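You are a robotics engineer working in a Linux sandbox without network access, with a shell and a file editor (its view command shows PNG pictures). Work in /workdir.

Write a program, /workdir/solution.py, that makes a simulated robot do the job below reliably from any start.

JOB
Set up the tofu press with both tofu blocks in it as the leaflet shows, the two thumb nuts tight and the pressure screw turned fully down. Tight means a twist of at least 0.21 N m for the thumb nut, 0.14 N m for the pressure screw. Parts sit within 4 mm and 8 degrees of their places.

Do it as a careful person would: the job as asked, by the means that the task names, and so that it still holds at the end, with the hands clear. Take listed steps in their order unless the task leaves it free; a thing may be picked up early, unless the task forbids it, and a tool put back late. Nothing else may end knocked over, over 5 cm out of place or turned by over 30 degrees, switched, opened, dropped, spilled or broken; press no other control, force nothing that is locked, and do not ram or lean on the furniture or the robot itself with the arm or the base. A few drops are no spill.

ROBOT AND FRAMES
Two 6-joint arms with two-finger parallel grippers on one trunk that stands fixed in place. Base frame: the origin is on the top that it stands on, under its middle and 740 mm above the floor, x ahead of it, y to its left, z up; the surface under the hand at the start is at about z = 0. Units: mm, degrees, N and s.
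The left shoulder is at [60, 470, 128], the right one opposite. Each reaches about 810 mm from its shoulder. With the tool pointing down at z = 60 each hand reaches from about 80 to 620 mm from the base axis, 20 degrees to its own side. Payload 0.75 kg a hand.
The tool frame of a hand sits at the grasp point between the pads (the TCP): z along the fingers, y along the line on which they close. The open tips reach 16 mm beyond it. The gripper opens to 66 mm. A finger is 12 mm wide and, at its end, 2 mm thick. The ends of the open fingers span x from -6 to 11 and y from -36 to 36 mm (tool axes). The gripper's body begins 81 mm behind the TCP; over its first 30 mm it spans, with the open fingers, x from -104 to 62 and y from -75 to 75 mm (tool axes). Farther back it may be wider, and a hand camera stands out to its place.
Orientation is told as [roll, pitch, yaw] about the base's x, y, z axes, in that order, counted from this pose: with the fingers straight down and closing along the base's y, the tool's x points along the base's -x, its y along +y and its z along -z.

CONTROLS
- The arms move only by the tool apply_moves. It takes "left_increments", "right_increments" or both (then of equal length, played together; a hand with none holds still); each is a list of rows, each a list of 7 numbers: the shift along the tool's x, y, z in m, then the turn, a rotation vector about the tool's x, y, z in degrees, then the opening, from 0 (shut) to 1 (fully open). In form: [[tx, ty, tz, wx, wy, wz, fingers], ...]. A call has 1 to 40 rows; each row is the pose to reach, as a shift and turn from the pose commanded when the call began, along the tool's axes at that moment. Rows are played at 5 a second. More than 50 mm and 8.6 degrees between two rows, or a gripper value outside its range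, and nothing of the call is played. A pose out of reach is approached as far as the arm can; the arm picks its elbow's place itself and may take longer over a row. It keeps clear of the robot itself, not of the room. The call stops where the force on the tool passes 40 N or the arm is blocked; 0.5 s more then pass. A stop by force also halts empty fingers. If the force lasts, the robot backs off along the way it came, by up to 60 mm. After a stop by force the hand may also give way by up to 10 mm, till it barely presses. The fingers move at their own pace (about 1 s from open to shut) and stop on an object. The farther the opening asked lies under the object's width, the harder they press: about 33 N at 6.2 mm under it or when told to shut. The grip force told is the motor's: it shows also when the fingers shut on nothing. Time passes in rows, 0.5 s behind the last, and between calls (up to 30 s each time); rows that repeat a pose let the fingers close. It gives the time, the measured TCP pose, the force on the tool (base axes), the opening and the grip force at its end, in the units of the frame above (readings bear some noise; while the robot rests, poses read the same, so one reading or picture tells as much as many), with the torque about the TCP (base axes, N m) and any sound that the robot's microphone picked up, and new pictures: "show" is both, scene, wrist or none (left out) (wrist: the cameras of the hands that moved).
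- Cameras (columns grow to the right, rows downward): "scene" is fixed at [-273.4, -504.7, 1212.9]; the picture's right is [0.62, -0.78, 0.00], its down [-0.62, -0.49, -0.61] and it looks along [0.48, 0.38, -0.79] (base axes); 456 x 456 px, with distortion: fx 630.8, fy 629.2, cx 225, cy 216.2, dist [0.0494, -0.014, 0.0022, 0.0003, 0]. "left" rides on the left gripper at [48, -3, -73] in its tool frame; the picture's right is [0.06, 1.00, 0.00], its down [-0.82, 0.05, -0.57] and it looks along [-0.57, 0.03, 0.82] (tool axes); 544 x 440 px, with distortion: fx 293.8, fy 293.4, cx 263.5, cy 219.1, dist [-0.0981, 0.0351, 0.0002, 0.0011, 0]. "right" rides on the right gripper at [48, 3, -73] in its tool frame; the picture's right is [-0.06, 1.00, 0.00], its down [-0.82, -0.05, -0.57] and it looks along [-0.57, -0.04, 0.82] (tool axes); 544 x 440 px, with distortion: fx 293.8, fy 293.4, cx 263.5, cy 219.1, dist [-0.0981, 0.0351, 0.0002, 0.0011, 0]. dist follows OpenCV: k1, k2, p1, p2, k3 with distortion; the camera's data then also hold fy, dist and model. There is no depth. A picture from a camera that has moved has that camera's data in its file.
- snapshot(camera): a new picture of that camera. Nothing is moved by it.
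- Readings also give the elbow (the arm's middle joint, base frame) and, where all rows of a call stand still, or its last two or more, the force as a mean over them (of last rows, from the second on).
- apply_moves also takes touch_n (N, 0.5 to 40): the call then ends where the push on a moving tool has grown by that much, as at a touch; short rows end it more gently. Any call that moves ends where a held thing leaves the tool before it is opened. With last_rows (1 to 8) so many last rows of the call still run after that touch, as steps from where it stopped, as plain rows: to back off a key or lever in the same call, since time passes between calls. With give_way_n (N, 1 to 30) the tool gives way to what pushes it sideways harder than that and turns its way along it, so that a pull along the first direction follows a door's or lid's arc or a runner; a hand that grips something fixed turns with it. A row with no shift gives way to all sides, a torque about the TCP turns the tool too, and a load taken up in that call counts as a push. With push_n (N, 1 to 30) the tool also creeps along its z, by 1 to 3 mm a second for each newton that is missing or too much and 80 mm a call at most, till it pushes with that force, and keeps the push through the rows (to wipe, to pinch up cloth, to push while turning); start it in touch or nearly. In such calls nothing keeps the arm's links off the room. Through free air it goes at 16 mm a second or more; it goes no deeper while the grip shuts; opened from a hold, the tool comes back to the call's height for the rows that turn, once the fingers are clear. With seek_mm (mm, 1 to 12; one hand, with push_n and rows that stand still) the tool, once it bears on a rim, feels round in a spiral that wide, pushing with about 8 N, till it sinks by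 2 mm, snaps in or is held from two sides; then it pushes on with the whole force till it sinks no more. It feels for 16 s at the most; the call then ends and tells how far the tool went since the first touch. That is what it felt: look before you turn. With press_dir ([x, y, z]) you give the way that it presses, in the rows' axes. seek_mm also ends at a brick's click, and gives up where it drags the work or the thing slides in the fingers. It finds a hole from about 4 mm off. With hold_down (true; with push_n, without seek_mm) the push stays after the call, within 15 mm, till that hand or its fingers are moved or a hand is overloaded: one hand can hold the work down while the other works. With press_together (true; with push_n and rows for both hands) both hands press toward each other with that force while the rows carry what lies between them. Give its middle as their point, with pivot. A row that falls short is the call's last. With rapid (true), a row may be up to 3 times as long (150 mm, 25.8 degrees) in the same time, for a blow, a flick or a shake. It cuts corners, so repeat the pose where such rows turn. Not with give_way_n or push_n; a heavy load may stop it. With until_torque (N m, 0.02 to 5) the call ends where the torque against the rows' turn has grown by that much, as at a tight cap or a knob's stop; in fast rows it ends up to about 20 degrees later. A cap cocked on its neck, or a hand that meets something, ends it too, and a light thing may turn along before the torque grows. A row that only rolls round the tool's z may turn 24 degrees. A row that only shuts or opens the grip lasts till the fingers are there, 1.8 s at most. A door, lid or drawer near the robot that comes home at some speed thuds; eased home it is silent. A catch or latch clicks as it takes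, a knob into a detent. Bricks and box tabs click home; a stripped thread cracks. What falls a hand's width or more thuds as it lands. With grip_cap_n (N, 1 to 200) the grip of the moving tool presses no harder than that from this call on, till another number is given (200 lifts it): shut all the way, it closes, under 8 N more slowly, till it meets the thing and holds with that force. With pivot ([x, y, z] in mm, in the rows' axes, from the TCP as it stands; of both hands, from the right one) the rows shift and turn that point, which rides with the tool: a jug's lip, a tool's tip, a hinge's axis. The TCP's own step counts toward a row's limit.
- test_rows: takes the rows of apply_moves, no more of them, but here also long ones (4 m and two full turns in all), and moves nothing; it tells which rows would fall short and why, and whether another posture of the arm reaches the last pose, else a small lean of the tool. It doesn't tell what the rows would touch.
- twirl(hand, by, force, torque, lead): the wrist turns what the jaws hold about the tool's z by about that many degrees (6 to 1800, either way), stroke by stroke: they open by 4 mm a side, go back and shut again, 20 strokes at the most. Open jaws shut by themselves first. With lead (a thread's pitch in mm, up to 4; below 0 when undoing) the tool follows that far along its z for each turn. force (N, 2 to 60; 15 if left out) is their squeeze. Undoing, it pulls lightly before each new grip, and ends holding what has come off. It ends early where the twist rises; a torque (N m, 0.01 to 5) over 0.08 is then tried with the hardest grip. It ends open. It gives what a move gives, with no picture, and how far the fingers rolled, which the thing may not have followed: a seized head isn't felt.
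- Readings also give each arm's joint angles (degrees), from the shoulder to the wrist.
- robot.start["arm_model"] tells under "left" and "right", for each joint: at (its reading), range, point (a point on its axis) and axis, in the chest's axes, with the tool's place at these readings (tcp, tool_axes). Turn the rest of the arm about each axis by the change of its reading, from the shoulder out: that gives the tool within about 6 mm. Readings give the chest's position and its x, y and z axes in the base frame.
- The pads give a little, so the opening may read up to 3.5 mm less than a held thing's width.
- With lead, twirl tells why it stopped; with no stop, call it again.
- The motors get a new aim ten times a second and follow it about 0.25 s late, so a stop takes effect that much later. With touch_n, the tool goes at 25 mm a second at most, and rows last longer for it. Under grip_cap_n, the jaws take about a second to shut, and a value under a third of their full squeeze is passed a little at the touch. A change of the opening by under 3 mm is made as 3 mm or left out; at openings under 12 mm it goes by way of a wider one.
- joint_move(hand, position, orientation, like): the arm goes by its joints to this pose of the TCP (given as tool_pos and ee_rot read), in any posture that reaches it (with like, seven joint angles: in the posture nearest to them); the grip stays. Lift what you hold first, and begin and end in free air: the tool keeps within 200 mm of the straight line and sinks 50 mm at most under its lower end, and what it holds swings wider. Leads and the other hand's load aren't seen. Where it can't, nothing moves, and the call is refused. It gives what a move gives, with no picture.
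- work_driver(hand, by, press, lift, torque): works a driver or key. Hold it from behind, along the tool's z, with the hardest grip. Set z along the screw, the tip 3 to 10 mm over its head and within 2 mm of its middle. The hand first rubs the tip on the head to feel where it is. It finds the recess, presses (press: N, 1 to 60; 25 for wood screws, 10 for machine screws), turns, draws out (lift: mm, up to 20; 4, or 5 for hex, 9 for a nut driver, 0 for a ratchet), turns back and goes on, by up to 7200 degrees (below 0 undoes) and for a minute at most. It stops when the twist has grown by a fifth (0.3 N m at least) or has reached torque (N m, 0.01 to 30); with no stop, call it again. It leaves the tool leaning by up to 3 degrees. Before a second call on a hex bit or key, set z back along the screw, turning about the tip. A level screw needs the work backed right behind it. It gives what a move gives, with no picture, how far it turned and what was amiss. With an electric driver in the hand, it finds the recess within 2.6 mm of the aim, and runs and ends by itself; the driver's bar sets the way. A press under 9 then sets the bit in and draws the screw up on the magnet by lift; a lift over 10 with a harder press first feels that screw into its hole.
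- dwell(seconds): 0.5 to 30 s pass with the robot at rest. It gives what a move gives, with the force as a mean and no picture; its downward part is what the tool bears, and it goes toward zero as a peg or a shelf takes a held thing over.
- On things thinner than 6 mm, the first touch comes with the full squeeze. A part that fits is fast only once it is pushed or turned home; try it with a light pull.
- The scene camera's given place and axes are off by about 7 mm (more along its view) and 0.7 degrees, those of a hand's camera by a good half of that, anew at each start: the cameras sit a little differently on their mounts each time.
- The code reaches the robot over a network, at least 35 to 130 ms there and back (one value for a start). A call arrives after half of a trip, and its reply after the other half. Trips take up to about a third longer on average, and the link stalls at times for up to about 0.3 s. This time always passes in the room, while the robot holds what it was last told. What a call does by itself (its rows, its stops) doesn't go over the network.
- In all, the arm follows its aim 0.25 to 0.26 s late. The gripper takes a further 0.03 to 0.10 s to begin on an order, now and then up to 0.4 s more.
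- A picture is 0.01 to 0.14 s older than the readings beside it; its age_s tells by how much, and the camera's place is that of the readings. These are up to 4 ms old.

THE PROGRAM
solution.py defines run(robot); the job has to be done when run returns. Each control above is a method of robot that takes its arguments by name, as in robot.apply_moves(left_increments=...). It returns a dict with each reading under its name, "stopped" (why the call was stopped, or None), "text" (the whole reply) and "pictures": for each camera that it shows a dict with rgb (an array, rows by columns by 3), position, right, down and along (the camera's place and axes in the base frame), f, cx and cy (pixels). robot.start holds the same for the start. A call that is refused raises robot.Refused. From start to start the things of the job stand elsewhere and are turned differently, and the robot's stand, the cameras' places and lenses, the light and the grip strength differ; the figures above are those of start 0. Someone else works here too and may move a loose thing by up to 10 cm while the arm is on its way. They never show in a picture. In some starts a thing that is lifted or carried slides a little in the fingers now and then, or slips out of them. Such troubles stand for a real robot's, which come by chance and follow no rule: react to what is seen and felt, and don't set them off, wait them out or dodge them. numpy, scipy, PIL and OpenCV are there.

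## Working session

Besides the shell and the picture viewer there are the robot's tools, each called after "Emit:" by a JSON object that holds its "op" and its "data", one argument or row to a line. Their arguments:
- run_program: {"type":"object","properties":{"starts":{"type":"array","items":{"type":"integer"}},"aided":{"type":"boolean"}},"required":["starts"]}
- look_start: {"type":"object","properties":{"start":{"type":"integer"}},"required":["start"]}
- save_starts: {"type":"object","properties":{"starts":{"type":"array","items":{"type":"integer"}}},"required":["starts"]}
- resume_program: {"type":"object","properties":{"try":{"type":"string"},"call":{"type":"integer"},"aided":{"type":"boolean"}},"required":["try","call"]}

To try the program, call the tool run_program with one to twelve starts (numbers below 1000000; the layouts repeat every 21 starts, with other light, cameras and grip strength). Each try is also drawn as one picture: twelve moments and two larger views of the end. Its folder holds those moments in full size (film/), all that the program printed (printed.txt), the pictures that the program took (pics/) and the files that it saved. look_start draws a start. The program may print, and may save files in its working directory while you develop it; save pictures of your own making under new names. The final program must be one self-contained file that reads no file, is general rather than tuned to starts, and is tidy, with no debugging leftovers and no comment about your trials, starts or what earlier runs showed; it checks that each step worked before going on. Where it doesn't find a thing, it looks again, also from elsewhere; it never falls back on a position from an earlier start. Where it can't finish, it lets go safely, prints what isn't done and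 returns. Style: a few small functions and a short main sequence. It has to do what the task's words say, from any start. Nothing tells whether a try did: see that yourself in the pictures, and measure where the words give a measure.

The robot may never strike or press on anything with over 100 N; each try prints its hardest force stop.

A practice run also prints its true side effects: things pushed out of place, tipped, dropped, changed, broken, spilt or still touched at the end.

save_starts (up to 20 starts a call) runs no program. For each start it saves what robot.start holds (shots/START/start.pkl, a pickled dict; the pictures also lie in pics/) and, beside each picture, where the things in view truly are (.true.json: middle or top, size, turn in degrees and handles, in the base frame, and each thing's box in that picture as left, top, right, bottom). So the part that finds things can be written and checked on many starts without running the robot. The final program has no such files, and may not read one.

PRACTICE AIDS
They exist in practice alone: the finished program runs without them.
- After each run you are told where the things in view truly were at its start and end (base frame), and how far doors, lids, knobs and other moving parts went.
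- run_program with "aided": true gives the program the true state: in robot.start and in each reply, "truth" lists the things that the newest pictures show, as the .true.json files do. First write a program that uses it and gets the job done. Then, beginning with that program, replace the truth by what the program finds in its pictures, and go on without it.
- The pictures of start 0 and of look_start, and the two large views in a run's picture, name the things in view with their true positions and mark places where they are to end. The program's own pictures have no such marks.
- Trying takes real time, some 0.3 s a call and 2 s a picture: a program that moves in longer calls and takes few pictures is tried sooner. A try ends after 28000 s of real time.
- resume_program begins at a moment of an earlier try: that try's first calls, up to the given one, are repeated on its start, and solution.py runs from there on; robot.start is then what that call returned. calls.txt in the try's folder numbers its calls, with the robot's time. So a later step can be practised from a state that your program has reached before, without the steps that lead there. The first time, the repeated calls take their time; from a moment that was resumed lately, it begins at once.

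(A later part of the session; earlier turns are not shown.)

View /workdir/dev/sheet0.png

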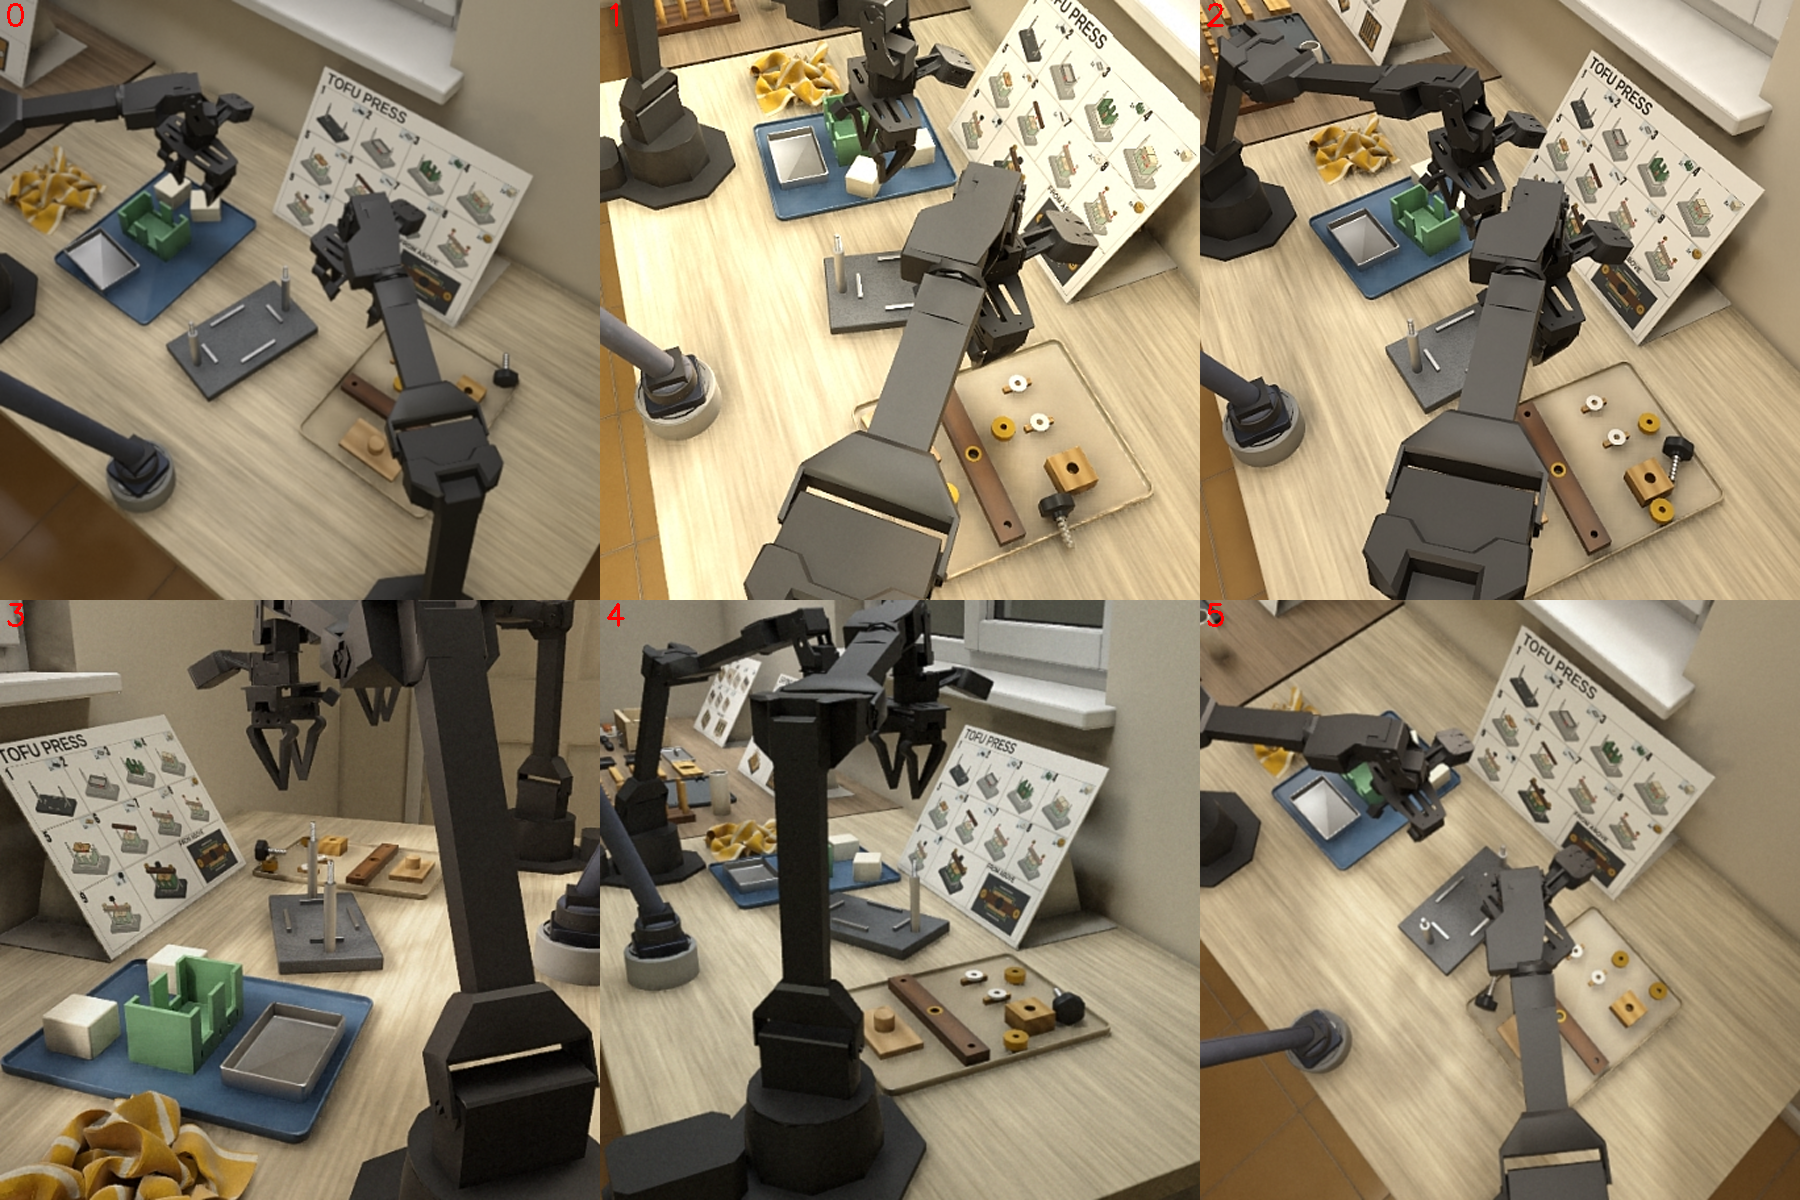

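View /workdir/dev/sheet6.png

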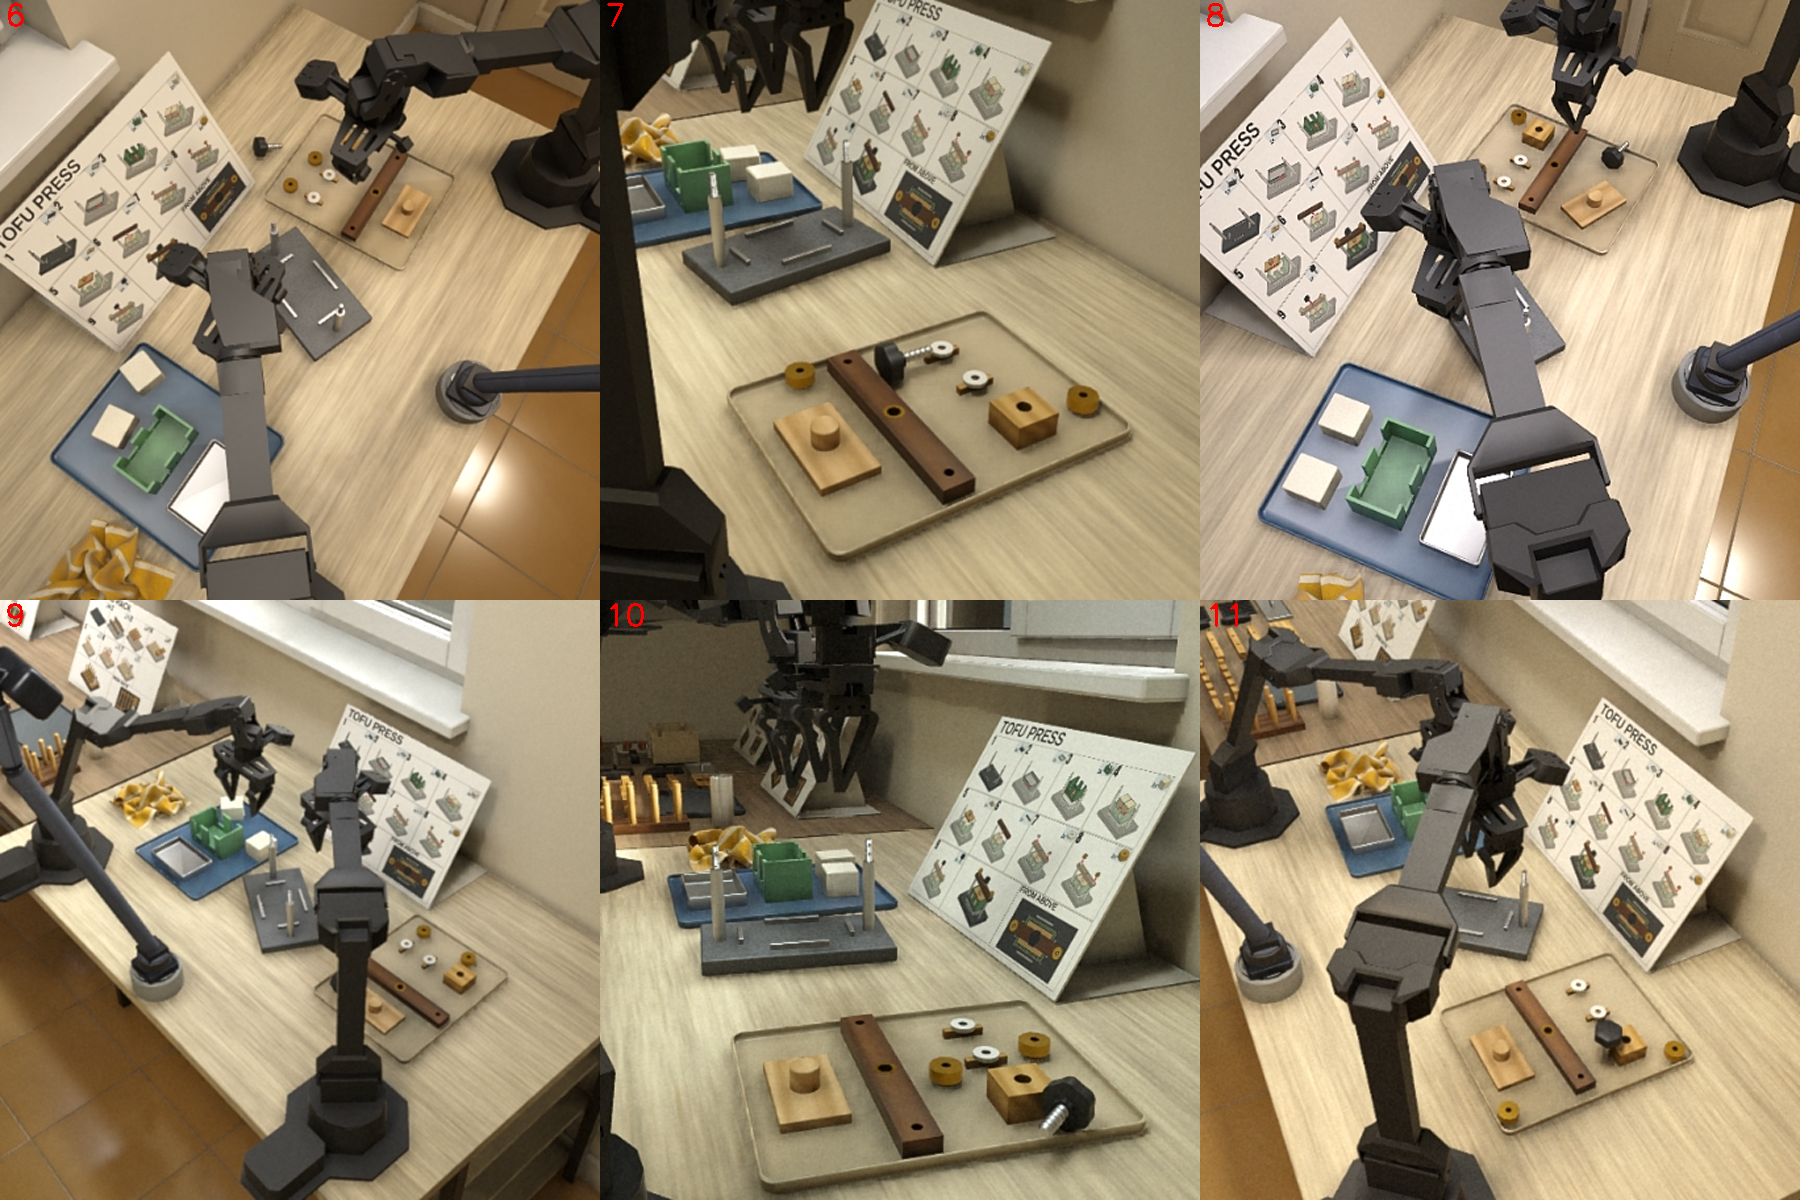

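View /workdir/dev/sheet12.png

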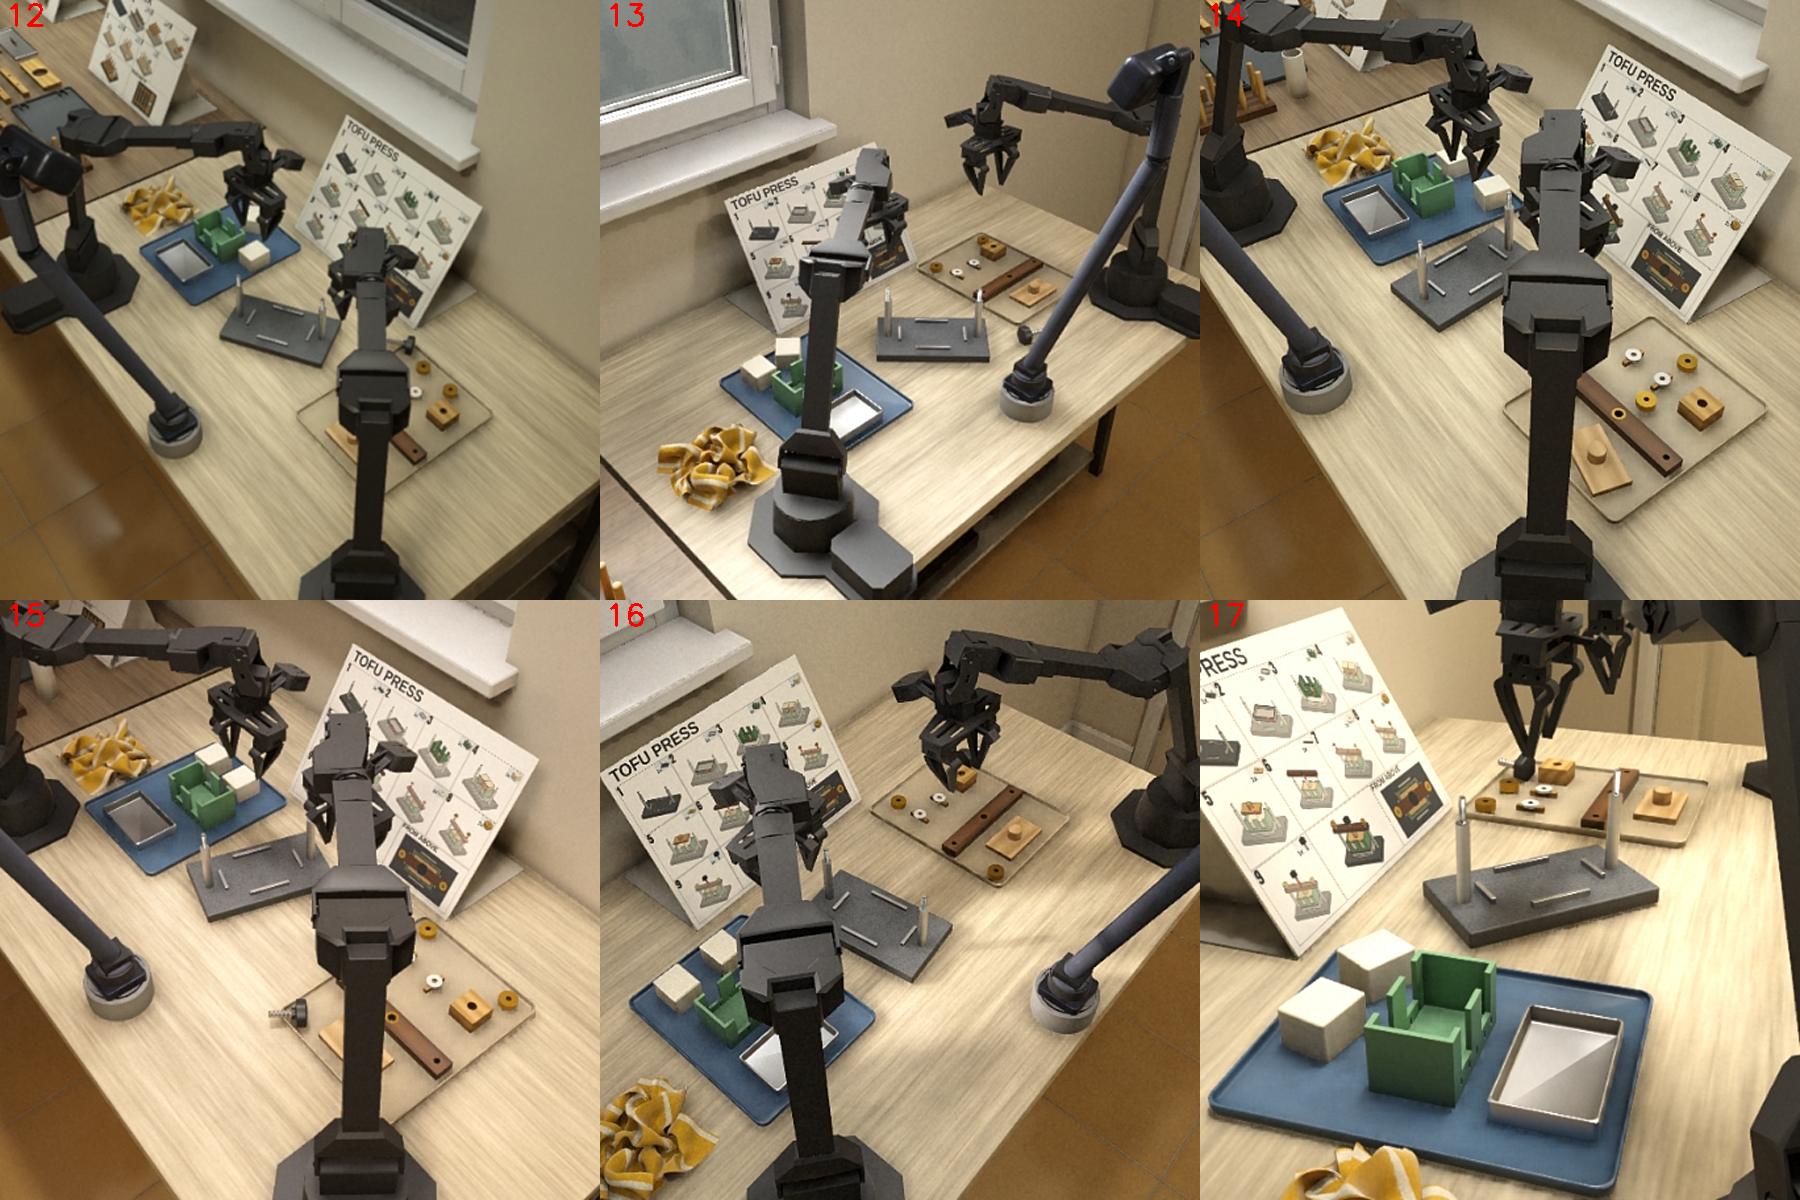

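```bash
cd /workdir; cat > dev/probe_lib.py <<'E'
import numpy as np, pickle, time
from scipy.spatial.transform import Rotation as Rot
R0=np.diag([-1.,1,-1])
def rpy(r,p,y): return Rot.from_euler('xyz',[r,p,y],degrees=True).as_matrix()@R0
LOG=[]
class Bot:
    def __init__(s,robot):
        s.r=robot; s.last=robot.start; s.grip={'left':1.,'right':1.}
        LOG.append(('start',robot.start))
    def note(s,tag,rep):
        s.last={**s.last,**rep}; LOG.append((tag,rep)); return rep
    def pose(s,h): return np.array(s.last[h+'_tool_pos'],float), rpy(*s.last[h+'_ee_rot'])
    def go(s,h,p,R,grip=None,step=40,dstep=8,show='none',hold=1,**kw):
        p0,Ra=s.pose(h)
        d=Ra.T@(np.array(p,float)-p0); w=Rot.from_matrix(Ra.T@R).as_rotvec(degrees=True)
        n=int(max(1,np.ceil(np.linalg.norm(d)/step),np.ceil(np.linalg.norm(w)/dstep)))
        if grip is not None: s.grip[h]=grip
        rows=[[*(d*k/n/1000),*(w*k/n),s.grip[h]] for k in list(range(1,n+1))+[n]*hold]
        rep=s.note('go',s.r.apply_moves(**{h+'_increments':rows},show=show,**kw))
        p1,R1=s.pose(h)
        print(h,'err',np.round(p1-p,1),np.round(Rot.from_matrix(R1@R.T).as_rotvec(degrees=True),1),rep['stopped'],rep[h+'_ft_force'])
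        return rep
    def snap(s,c,tag=''):
        rep=s.r.snapshot(camera=c); s.note('snap '+c+' '+tag,rep); return rep
def dump(): pickle.dump(LOG,open('log.pkl','wb'))
E
cat > dev/p1.py <<'E'
def run(robot):
    b=Bot(robot)
    try:
        rep=b.go('left',[300,300,300],rpy(0,0,0))
        print(rep['text']); print(rep.keys())
        b.go('right',[380,-100,250],rpy(0,-20,0))
        rep=b.snap('right'); print(rep['text']); print(rep.keys())
        for z,x in ((200,530),(120,490)):
            for y in (-160,-60,40,130):
                b.go('right',[x,y,z+60],rpy(0,-15,0)); b.snap('right')
        b.go('right',[450,-150,180],rpy(0,0,0)); b.snap('right')
        b.go('right',[450,-150,100],rpy(0,0,0)); b.snap('right')
        b.go('right',[400,-300,150],rpy(0,0,0)); b.snap('right')
        b.go('right',[470,-320,100],rpy(0,0,0)); b.snap('right')
        b.go('right',[300,-250,100],rpy(0,0,0)); b.snap('right')
        b.go('right',[200,-250,300],rpy(0,10,0)); b.snap('right')
        b.go('left',[200,300,300],rpy(0,10,0)); b.snap('left')
        b.go('left',[250,330,130],rpy(0,0,0)); b.snap('left')
        b.go('left',[350,330,130],rpy(0,0,0)); b.snap('left')
        b.go('left',[350,330,220],rpy(0,0,0))
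        b.go('left',[230,60,220],rpy(0,0,0)); b.snap('left')
        b.go('left',[280,130,200],rpy(0,0,-104)); b.snap('left')
        b.go('left',[280,130,200],rpy(0,0,-104),grip=0,hold=6); b.snap('left')
        b.snap('scene')
    finally:
        dump()
E
cat dev/probe_lib.py dev/p1.py > solution.py
```

```text
(no output)
```

Emit:
{"op": "run_program", "data": {
  "starts": [0],
  "aided": true
}}

```text
start 0: the program ran to its end; ended at 37 s after 45 calls; force stops 0; side effects: none; picture: runs/003_start0/film.png
truly, at the start (base frame, mm): tofu press base middle [290.0, 47.0, 71.0], turned -14.0 degrees; drip pan middle [257.0, 359.0, 14.0], turned 81.0 degrees; tofu mold middle [366.0, 327.0, 35.0], turned -90.0 degrees; tofu block middle [461.0, 372.0, 24.0], turned -90.0 degrees; tofu block middle [471.0, 295.0, 24.0], turned -139.0 degrees; pressing plate middle [263.0, -250.0, 19.0], turned -90.0 degrees; cross bar middle [333.0, -250.0, 12.0], turned -90.0 degrees; nylon washer middle [431.0, -180.0, 15.0], turned -90.0 degrees; nylon washer middle [431.0, -240.0, 15.0], turned -90.0 degrees; thumb nut middle [497.0, -170.0, 12.0], turned 57.0 degrees; thumb nut middle [385.0, -218.0, 12.0], turned 11.0 degrees; pressure screw middle [513.0, -337.0, 24.0], turned 29.0 degrees; blue prep tray middle [358.0, 317.0, 6.0], turned -90.0 degrees; beige prep tray middle [366.0, -250.0, 15.0], turned -90.0 degrees; tofu press leaflet middle [641.0, -15.0, 133.0], turned -91.0 degrees; napkin middle [322.0, 564.0, 17.0], its own corners [[263.0, 627.0, 1.0], [244.0, 487.0, 1.0], [401.0, 498.0, 1.0], [384.0, 644.0, 1.0]], 25% lying open
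truly, at the end (base frame, mm): tofu press base middle [290.0, 47.0, 71.0], turned -14.0 degrees; drip pan middle [257.0, 359.0, 14.0], turned 81.0 degrees; tofu mold middle [366.0, 327.0, 35.0], turned -90.0 degrees; tofu block middle [461.0, 372.0, 24.0], turned -90.0 degrees; tofu block middle [471.0, 295.0, 24.0], turned -139.0 degrees; pressing plate middle [263.0, -250.0, 19.0], turned -90.0 degrees; cross bar middle [333.0, -250.0, 12.0], turned -90.0 degrees; nylon washer middle [431.0, -180.0, 15.0], turned -90.0 degrees; nylon washer middle [431.0, -240.0, 15.0], turned -90.0 degrees; thumb nut middle [497.0, -170.0, 12.0], turned 57.0 degrees; thumb nut middle [385.0, -218.0, 12.0], turned 11.0 degrees; pressure screw middle [513.0, -337.0, 24.0], turned 29.0 degrees; blue prep tray middle [358.0, 317.0, 6.0], turned -90.0 degrees; beige prep tray middle [366.0, -250.0, 15.0], turned -90.0 degrees; tofu press leaflet middle [641.0, -15.0, 133.0], turned -91.0 degrees

left_joint angles: [35.5, -10.4, 0.0, 87.7, 0.1, 102.5, 35.4]
left_elbow: [63.9, 467.0, 434.0]
right_tool_pos: [316.5, -153.9, 257.6]
right_ee_rot: [-0.9, 0.8, 0.4]
right_ft_force: [-2.0, -1.7, -1.4]
right_moment: [0.01, -0.09, -0.04]
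right_opening: 66.1
right_grasp_force: 0.1
right_joint angles: [50.9, 10.8, 0.0, 70.4, 0.1, 100.0, 50.5]
right_elbow: [132.2, -380.9, 411.9]
left joints allow a turn about the tool's z of: [210.0, -140.0]
chest position: [-0.0, 0.0, 128.0]
chest axes: [[1.0, 0.0, 0.0], [0.0, 1.0, 0.0], [0.0, 0.0, 1.0]]
dict_keys(['stopped', 'text', 't', 'left_tool_pos', 'left_ee_rot', 'left_ft_force', 'left_moment', 'left_opening', 'left_grasp_force', 'left_joint angles', 'left_elbow', 'right_tool_pos', 'right_ee_rot', 'right_ft_force', 'right_moment', 'right_opening', 'right_grasp_force', 'right_joint angles', 'right_elbow', "left joints allow a turn about the tool's z of", 'chest position', 'chest axes', 'truth', 'pictures'])
right err [ 0.2 -3.4  0.6] [-0.2  0.3  0. ] None [-3.7, -5.1, -4.1]
taken
dict_keys(['stopped', 'text', 'taken', 'truth', 'pictures'])
right err [-14.6   7.8   2.2] [ 0.7 -1.1 -0.5] None [-2.8, -2.0, -1.0]
right err [-14.7 -92.1   1.3] [ 0.6 -0.9 -0.5] None [0.2, 1.0, 1.4]
right err [ -14.6 -191.8   -0.8] [ 0.4 -0.7 -0.6] None [-2.8, -2.9, -0.8]
right err [ -14.9 -280.9   -0.9] [ 0.4 -0.6 -0.6] None [-4.2, -2.6, -0.3]
right err [  1.3   2.  -10.3] [-0.7  0.7  0.3] None [8.0, 6.3, 1.8]
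right err [-1.9 -4.8 12.6] [ 0.8 -1.1  0.2] None [-3.6, -4.4, 0.4]
right err [  -2.5 -104.4    8.5] [ 0.4 -0.7 -0.1] None [-2.2, -2.5, -0.1]
right err [  -2.7 -193.7    8.8] [ 0.6 -0.8 -0.1] None [-1.8, -3.2, 0.2]
right err [ 0.5  2.9 -9.6] [-0.4  0.4  0.2] None [8.0, 6.5, 1.3]
right err [-2.7  1.6  4. ] [0.3 0.  0.3] None [6.1, 4.3, 0.9]
right err [ 1.7 -1.4 -0.6] [ 0.6 -0.1  0. ] None [5.1, 3.2, -0.2]
right err [-4.6 -1.   4.5] [ 0.4 -0.  -0.3] None [-5.2, -0.6, -0.5]
right err [ 6.2 -1.7 -3.9] [-0.4 -0.3  0.1] None [4.2, 3.4, -0.1]
right err [-2.2 -0.4 -2.9] [-0.9 -0.1 -0.1] None [0.7, -0.3, -3.3]
left err [1.  0.7 0.7] [ 0.  -0.4  0.1] None [3.2, -1.9, 2.3]
left err [-3.1 -1.7  2.6] [-0.8  0.  -0.2] None [0.6, -2.2, 2.9]
left err [-3.4  2.  -4.3] [0.2 0.4 0.4] None [-4.0, 1.8, -0.6]
left err [ 1.6  0.2 -4.9] [ 0.5  1.  -0.1] None [0.6, -1.7, -2.2]
left err [0.3 0.7 2.9] [ 0.4 -1.2 -0.3] None [-2.6, 7.2, -2.5]
left err [-0.2 -3.  -4.6] [0.1 0.2 0.2] None [2.3, -3.6, -0.3]
left err [-0.9  0.5 -0.2] [0.4 0.  0.1] None [1.3, -2.6, -0.3]
```

```bash
cd /workdir; ls runs/003_start0 runs/003_start0/*/; cat runs/003_start0/calls.txt | cut -c1-250 | head -30; head -30 runs/003_start0/printed.txt; python3 -c "
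import pickle
L=pickle.load(open('runs/003_start0/log.pkl','rb'))
for t,r in L[4:8]: print(t, r['text'])
"
```

```text
runs/003_start0:
calls.txt
film
film.png
log.pkl
pics
printed.txt
solution.py

runs/003_start0/film/:
00_0s.png
01_5s.png
02_5s.png
03_11s.png
04_17s.png
05_22s.png
06_22s.png
07_28s.png
08_34s.png
09_37s.png
10_37s.png
11_37s.png

runs/003_start0/pics/:
000_left.json
000_left.png
000_right.json
000_right.png
000_scene.json
000_scene.png
003_right.json
003_right.png
005_right.json
005_right.png
008_right.json
008_right.png
010_right.json
010_right.png
012_right.json
012_right.png
014_right.json
014_right.png
016_right.json
016_right.png
019_right.json
019_right.png
021_right.json
021_right.png
023_right.json
023_right.png
025_right.json
025_right.png
028_right.json
028_right.png
030_right.json
030_right.png
032_right.json
032_right.png
035_right.json
035_right.png
037_left.json
037_left.png
039_left.json
039_left.png
041_left.json
041_left.png
045_left.json
045_left.png
048_left.json
048_left.png
050_left.json
050_left.png
051_scene.json
051_scene.png
1 1.6 s apply_moves
2 3.0 s apply_moves
3 3.0 s snapshot
4 4.6 s apply_moves
5 4.7 s snapshot
6 5.5 s apply_moves
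7 5.6 s snapshot
8 6.3 s apply_moves
9 6.4 s snapshot
10 7.2 s apply_moves
11 7.3 s snapshot
12 8.9 s apply_moves
13 8.9 s snapshot
14 10.2 s apply_moves
15 10.3 s snapshot
16 11.3 s apply_moves
17 11.4 s snapshot
18 12.2 s apply_moves
19 12.2 s snapshot
20 13.7 s apply_moves
21 13.8 s snapshot
22 15.0 s apply_moves
23 15.0 s snapshot
24 16.8 s apply_moves
25 16.9 s snapshot
26 18.3 s apply_moves
27 18.4 s snapshot
28 20.1 s apply_moves
29 20.2 s snapshot
30 22.2 s apply_moves
left err [ 2.2 -3.3 -0.4] [-0.1 -0.1 -0.1] None [3.2, -3.6, 3.3]
t: 1.6
left_tool_pos: [302.2, 296.7, 299.6]
left_ee_rot: [-0.1, -0.1, -0.1]
left_ft_force: [3.2, -3.6, 3.3]
left_moment: [-0.05, -0.04, 0.03]
left_opening: 66.1
left_grasp_force: 0.0
left_joint angles: [35.5, -10.4, 0.0, 87.7, 0.1, 102.5, 35.4]
left_elbow: [63.9, 467.0, 434.0]
right_tool_pos: [316.5, -153.9, 257.6]
right_ee_rot: [-0.9, 0.8, 0.4]
right_ft_force: [-2.0, -1.7, -1.4]
right_moment: [0.01, -0.09, -0.04]
right_opening: 66.1
right_grasp_force: 0.1
right_joint angles: [50.9, 10.8, 0.0, 70.4, 0.1, 100.0, 50.5]
right_elbow: [132.2, -380.9, 411.9]
left joints allow a turn about the tool's z of: [210.0, -140.0]
chest position: [-0.0, 0.0, 128.0]
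chest axes: [[1.0, 0.0, 0.0], [0.0, 1.0, 0.0], [0.0, 0.0, 1.0]]
dict_keys(['stopped', 'text', 't', 'left_tool_pos', 'left_ee_rot', 'left_ft_force', 'left_moment', 'left_opening', 'left_grasp_force', 'left_joint angles', 'left_elbow', 'right_tool_pos', 'right_ee_rot', 'right_ft_force', 'right_moment', 'right_opening', 'right_grasp_force', 'right_joint angles', 'right_elbow', "left joints allow a turn about the tool's z of", 'chest position', 'chest axes', 'truth', 'pictures'])
right err [ 0.2 -3.4  0.6] [-0.2  0.3  0. ] None [-3.7, -5.1, -4.1]
taken
dict_keys(['stopped', 'text', 'taken', 'truth', 'pictures'])
right err [-14.6   7.8   2.2] [ 0.7 -1.1 -0.5] None [-2.8, -2.0, -1.0]
right err [-14.7 -92.1   1.3] [ 0.6 -0.9 -0.5] None [0.2, 1.0, 1.4]
right err [ -14.6 -191.8   -0.8] [ 0.4 -0.7 -0.6] None [-2.8, -2.9, -0.8]
right err [ -14.9 -280.9   -0.9] [ 0.4 -0.6 -0.6] None [-4.2, -2.6, -0.3]
right err [  1.3   2.  -10.3] [-0.7  0.7  0.3] None [8.0, 6.3, 1.8]
go t: 4.6
left_tool_pos: [302.0, 297.1, 299.5]
left_ee_rot: [-0.1, -0.1, -0.1]
left_ft_force: [2.7, -2.8, 2.4]
left_moment: [-0.06, -0.03, 0.02]
left_opening: 66.1
left_grasp_force: 0.2
left_joint angles: [35.5, -10.4, 0.0, 87.8, 0.1, 102.5, 35.3]
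left_elbow: [63.9, 467.0, 434.0]
right_tool_pos: [515.4, -152.2, 262.2]
right_ee_rot: [0.7, -16.1, -0.7]
right_ft_force: [-2.8, -2.0, -1.0]
right_moment: [0.01, -0.06, -0.09]
right_opening: 66.1
right_grasp_force: 0.0
right_joint angles: [38.3, 44.2, 0.0, 15.3, -10.0, 107.3, 34.9]
right_elbow: [257.0, -314.0, 302.0]
right hand out of reach, approached as far as the arm can: row 5 (row 5: the arm is stretched; short by 16.0 mm and 0.0 degrees)
right joints allow a turn about the tool's z of: [140.0, -210.0]
chest position: [-0.0, 0.0, 128.0]
chest axes: [[1.0, 0.0, 0.0], [0.0, 1.0, 0.0], [0.0, 0.0, 1.0]]
snap right  taken
go t: 5.5
left_tool_pos: [301.9, 297.2, 299.5]
left_ee_rot: [-0.1, -0.1, -0.1]
left_ft_force: [2.6, -3.3, 1.9]
left_moment: [-0.04, -0.02, 0.05]
left_opening: 66.1
left_grasp_force: 0.2
left_joint angles: [35.5, -10.4, 0.0, 87.8, 0.1, 102.5, 35.3]
left_elbow: [63.9, 467.0, 434.0]
right_tool_pos: [515.3, -152.1, 261.3]
right_ee_rot: [0.6, -15.9, -0.7]
right_ft_force: [0.2, 1.0, 1.4]
right_moment: [-0.05, 0.04, -0.06]
right_opening: 66.1
right_grasp_force: 0.0
right_joint angles: [38.3, 44.3, 0.0, 15.2, -9.9, 107.4, 34.8]
right_elbow: [258.1, -314.0, 301.0]
right hand out of reach, approached as far as the arm can: row 1 (row 1: the arm is stretched; short by 30.0 mm and 0.0 degrees)
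right joints allow a turn about the tool's z of: [140.0, -210.0]
chest position: [-0.0, 0.0, 128.0]
chest axes: [[1.0, 0.0, 0.0], [0.0, 1.0, 0.0], [0.0, 0.0, 1.0]]
snap right  taken
```

View /workdir/runs/003_start0/film.png

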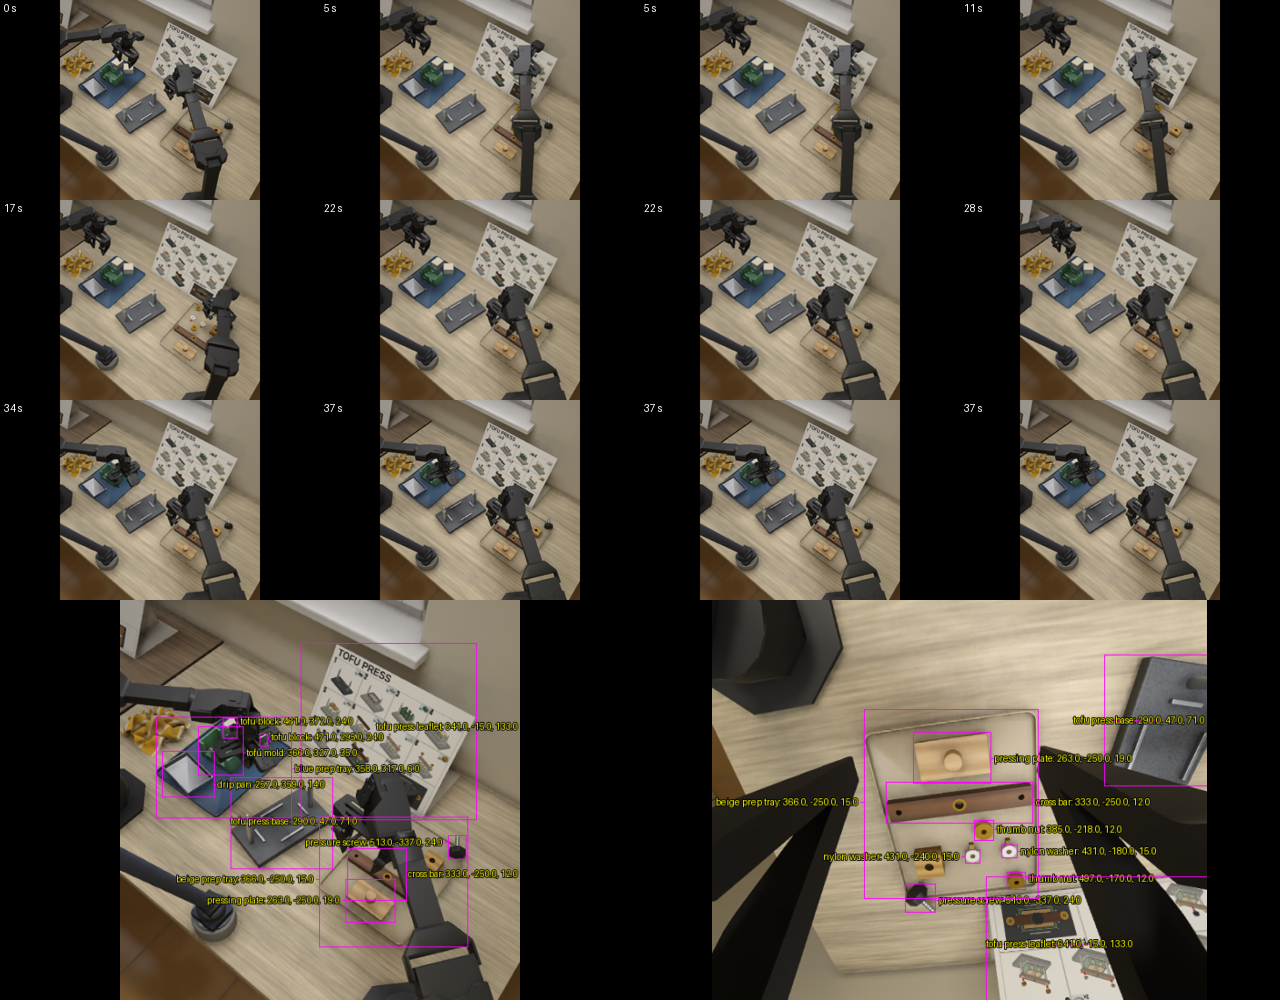

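```bash
cd /workdir; cat > dev/mont.py <<'E'
import sys,cv2,numpy as np
def mont(files,out,cols=3,scale=1.0,rot=False):
    ims=[]
    for f in files:
        im=cv2.imread(f)
        if rot: im=im[::-1,::-1].copy()
        im=cv2.resize(im,None,fx=scale,fy=scale,interpolation=cv2.INTER_CUBIC)
        cv2.putText(im,f.split('/')[-1][:-4],(5,20),0,.6,(0,0,255),2)
        ims.append(im)
    H=max(i.shape[0] for i in ims); W=max(i.shape[1] for i in ims)
    ims=[cv2.copyMakeBorder(i,0,H-i.shape[0],0,W-i.shape[1],0) for i in ims]
    while len(ims)%cols: ims.append(np.zeros_like(ims[0]))
    cv2.imwrite(out,np.vstack([np.hstack(ims[i:i+cols]) for i in range(0,len(ims),cols)]))
if __name__=='__main__':
    mont(sys.argv[5:],sys.argv[1],int(sys.argv[2]),float(sys.argv[3]),sys.argv[4]=='r')
E
P=runs/003_start0/pics
python3 dev/mont.py dev/m1.png 2 1.7 r $P/003_right.png $P/005_right.png $P/014_right.png $P/016_right.png
python3 dev/mont.py dev/m2.png 3 1.2 n $P/023_right.png $P/025_right.png $P/028_right.png $P/030_right.png $P/032_right.png $P/035_right.png
python3 dev/mont.py dev/m3.png 3 1.2 n $P/037_left.png $P/039_left.png $P/041_left.png $P/045_left.png $P/048_left.png $P/050_left.png
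```

```text
(no output)
```

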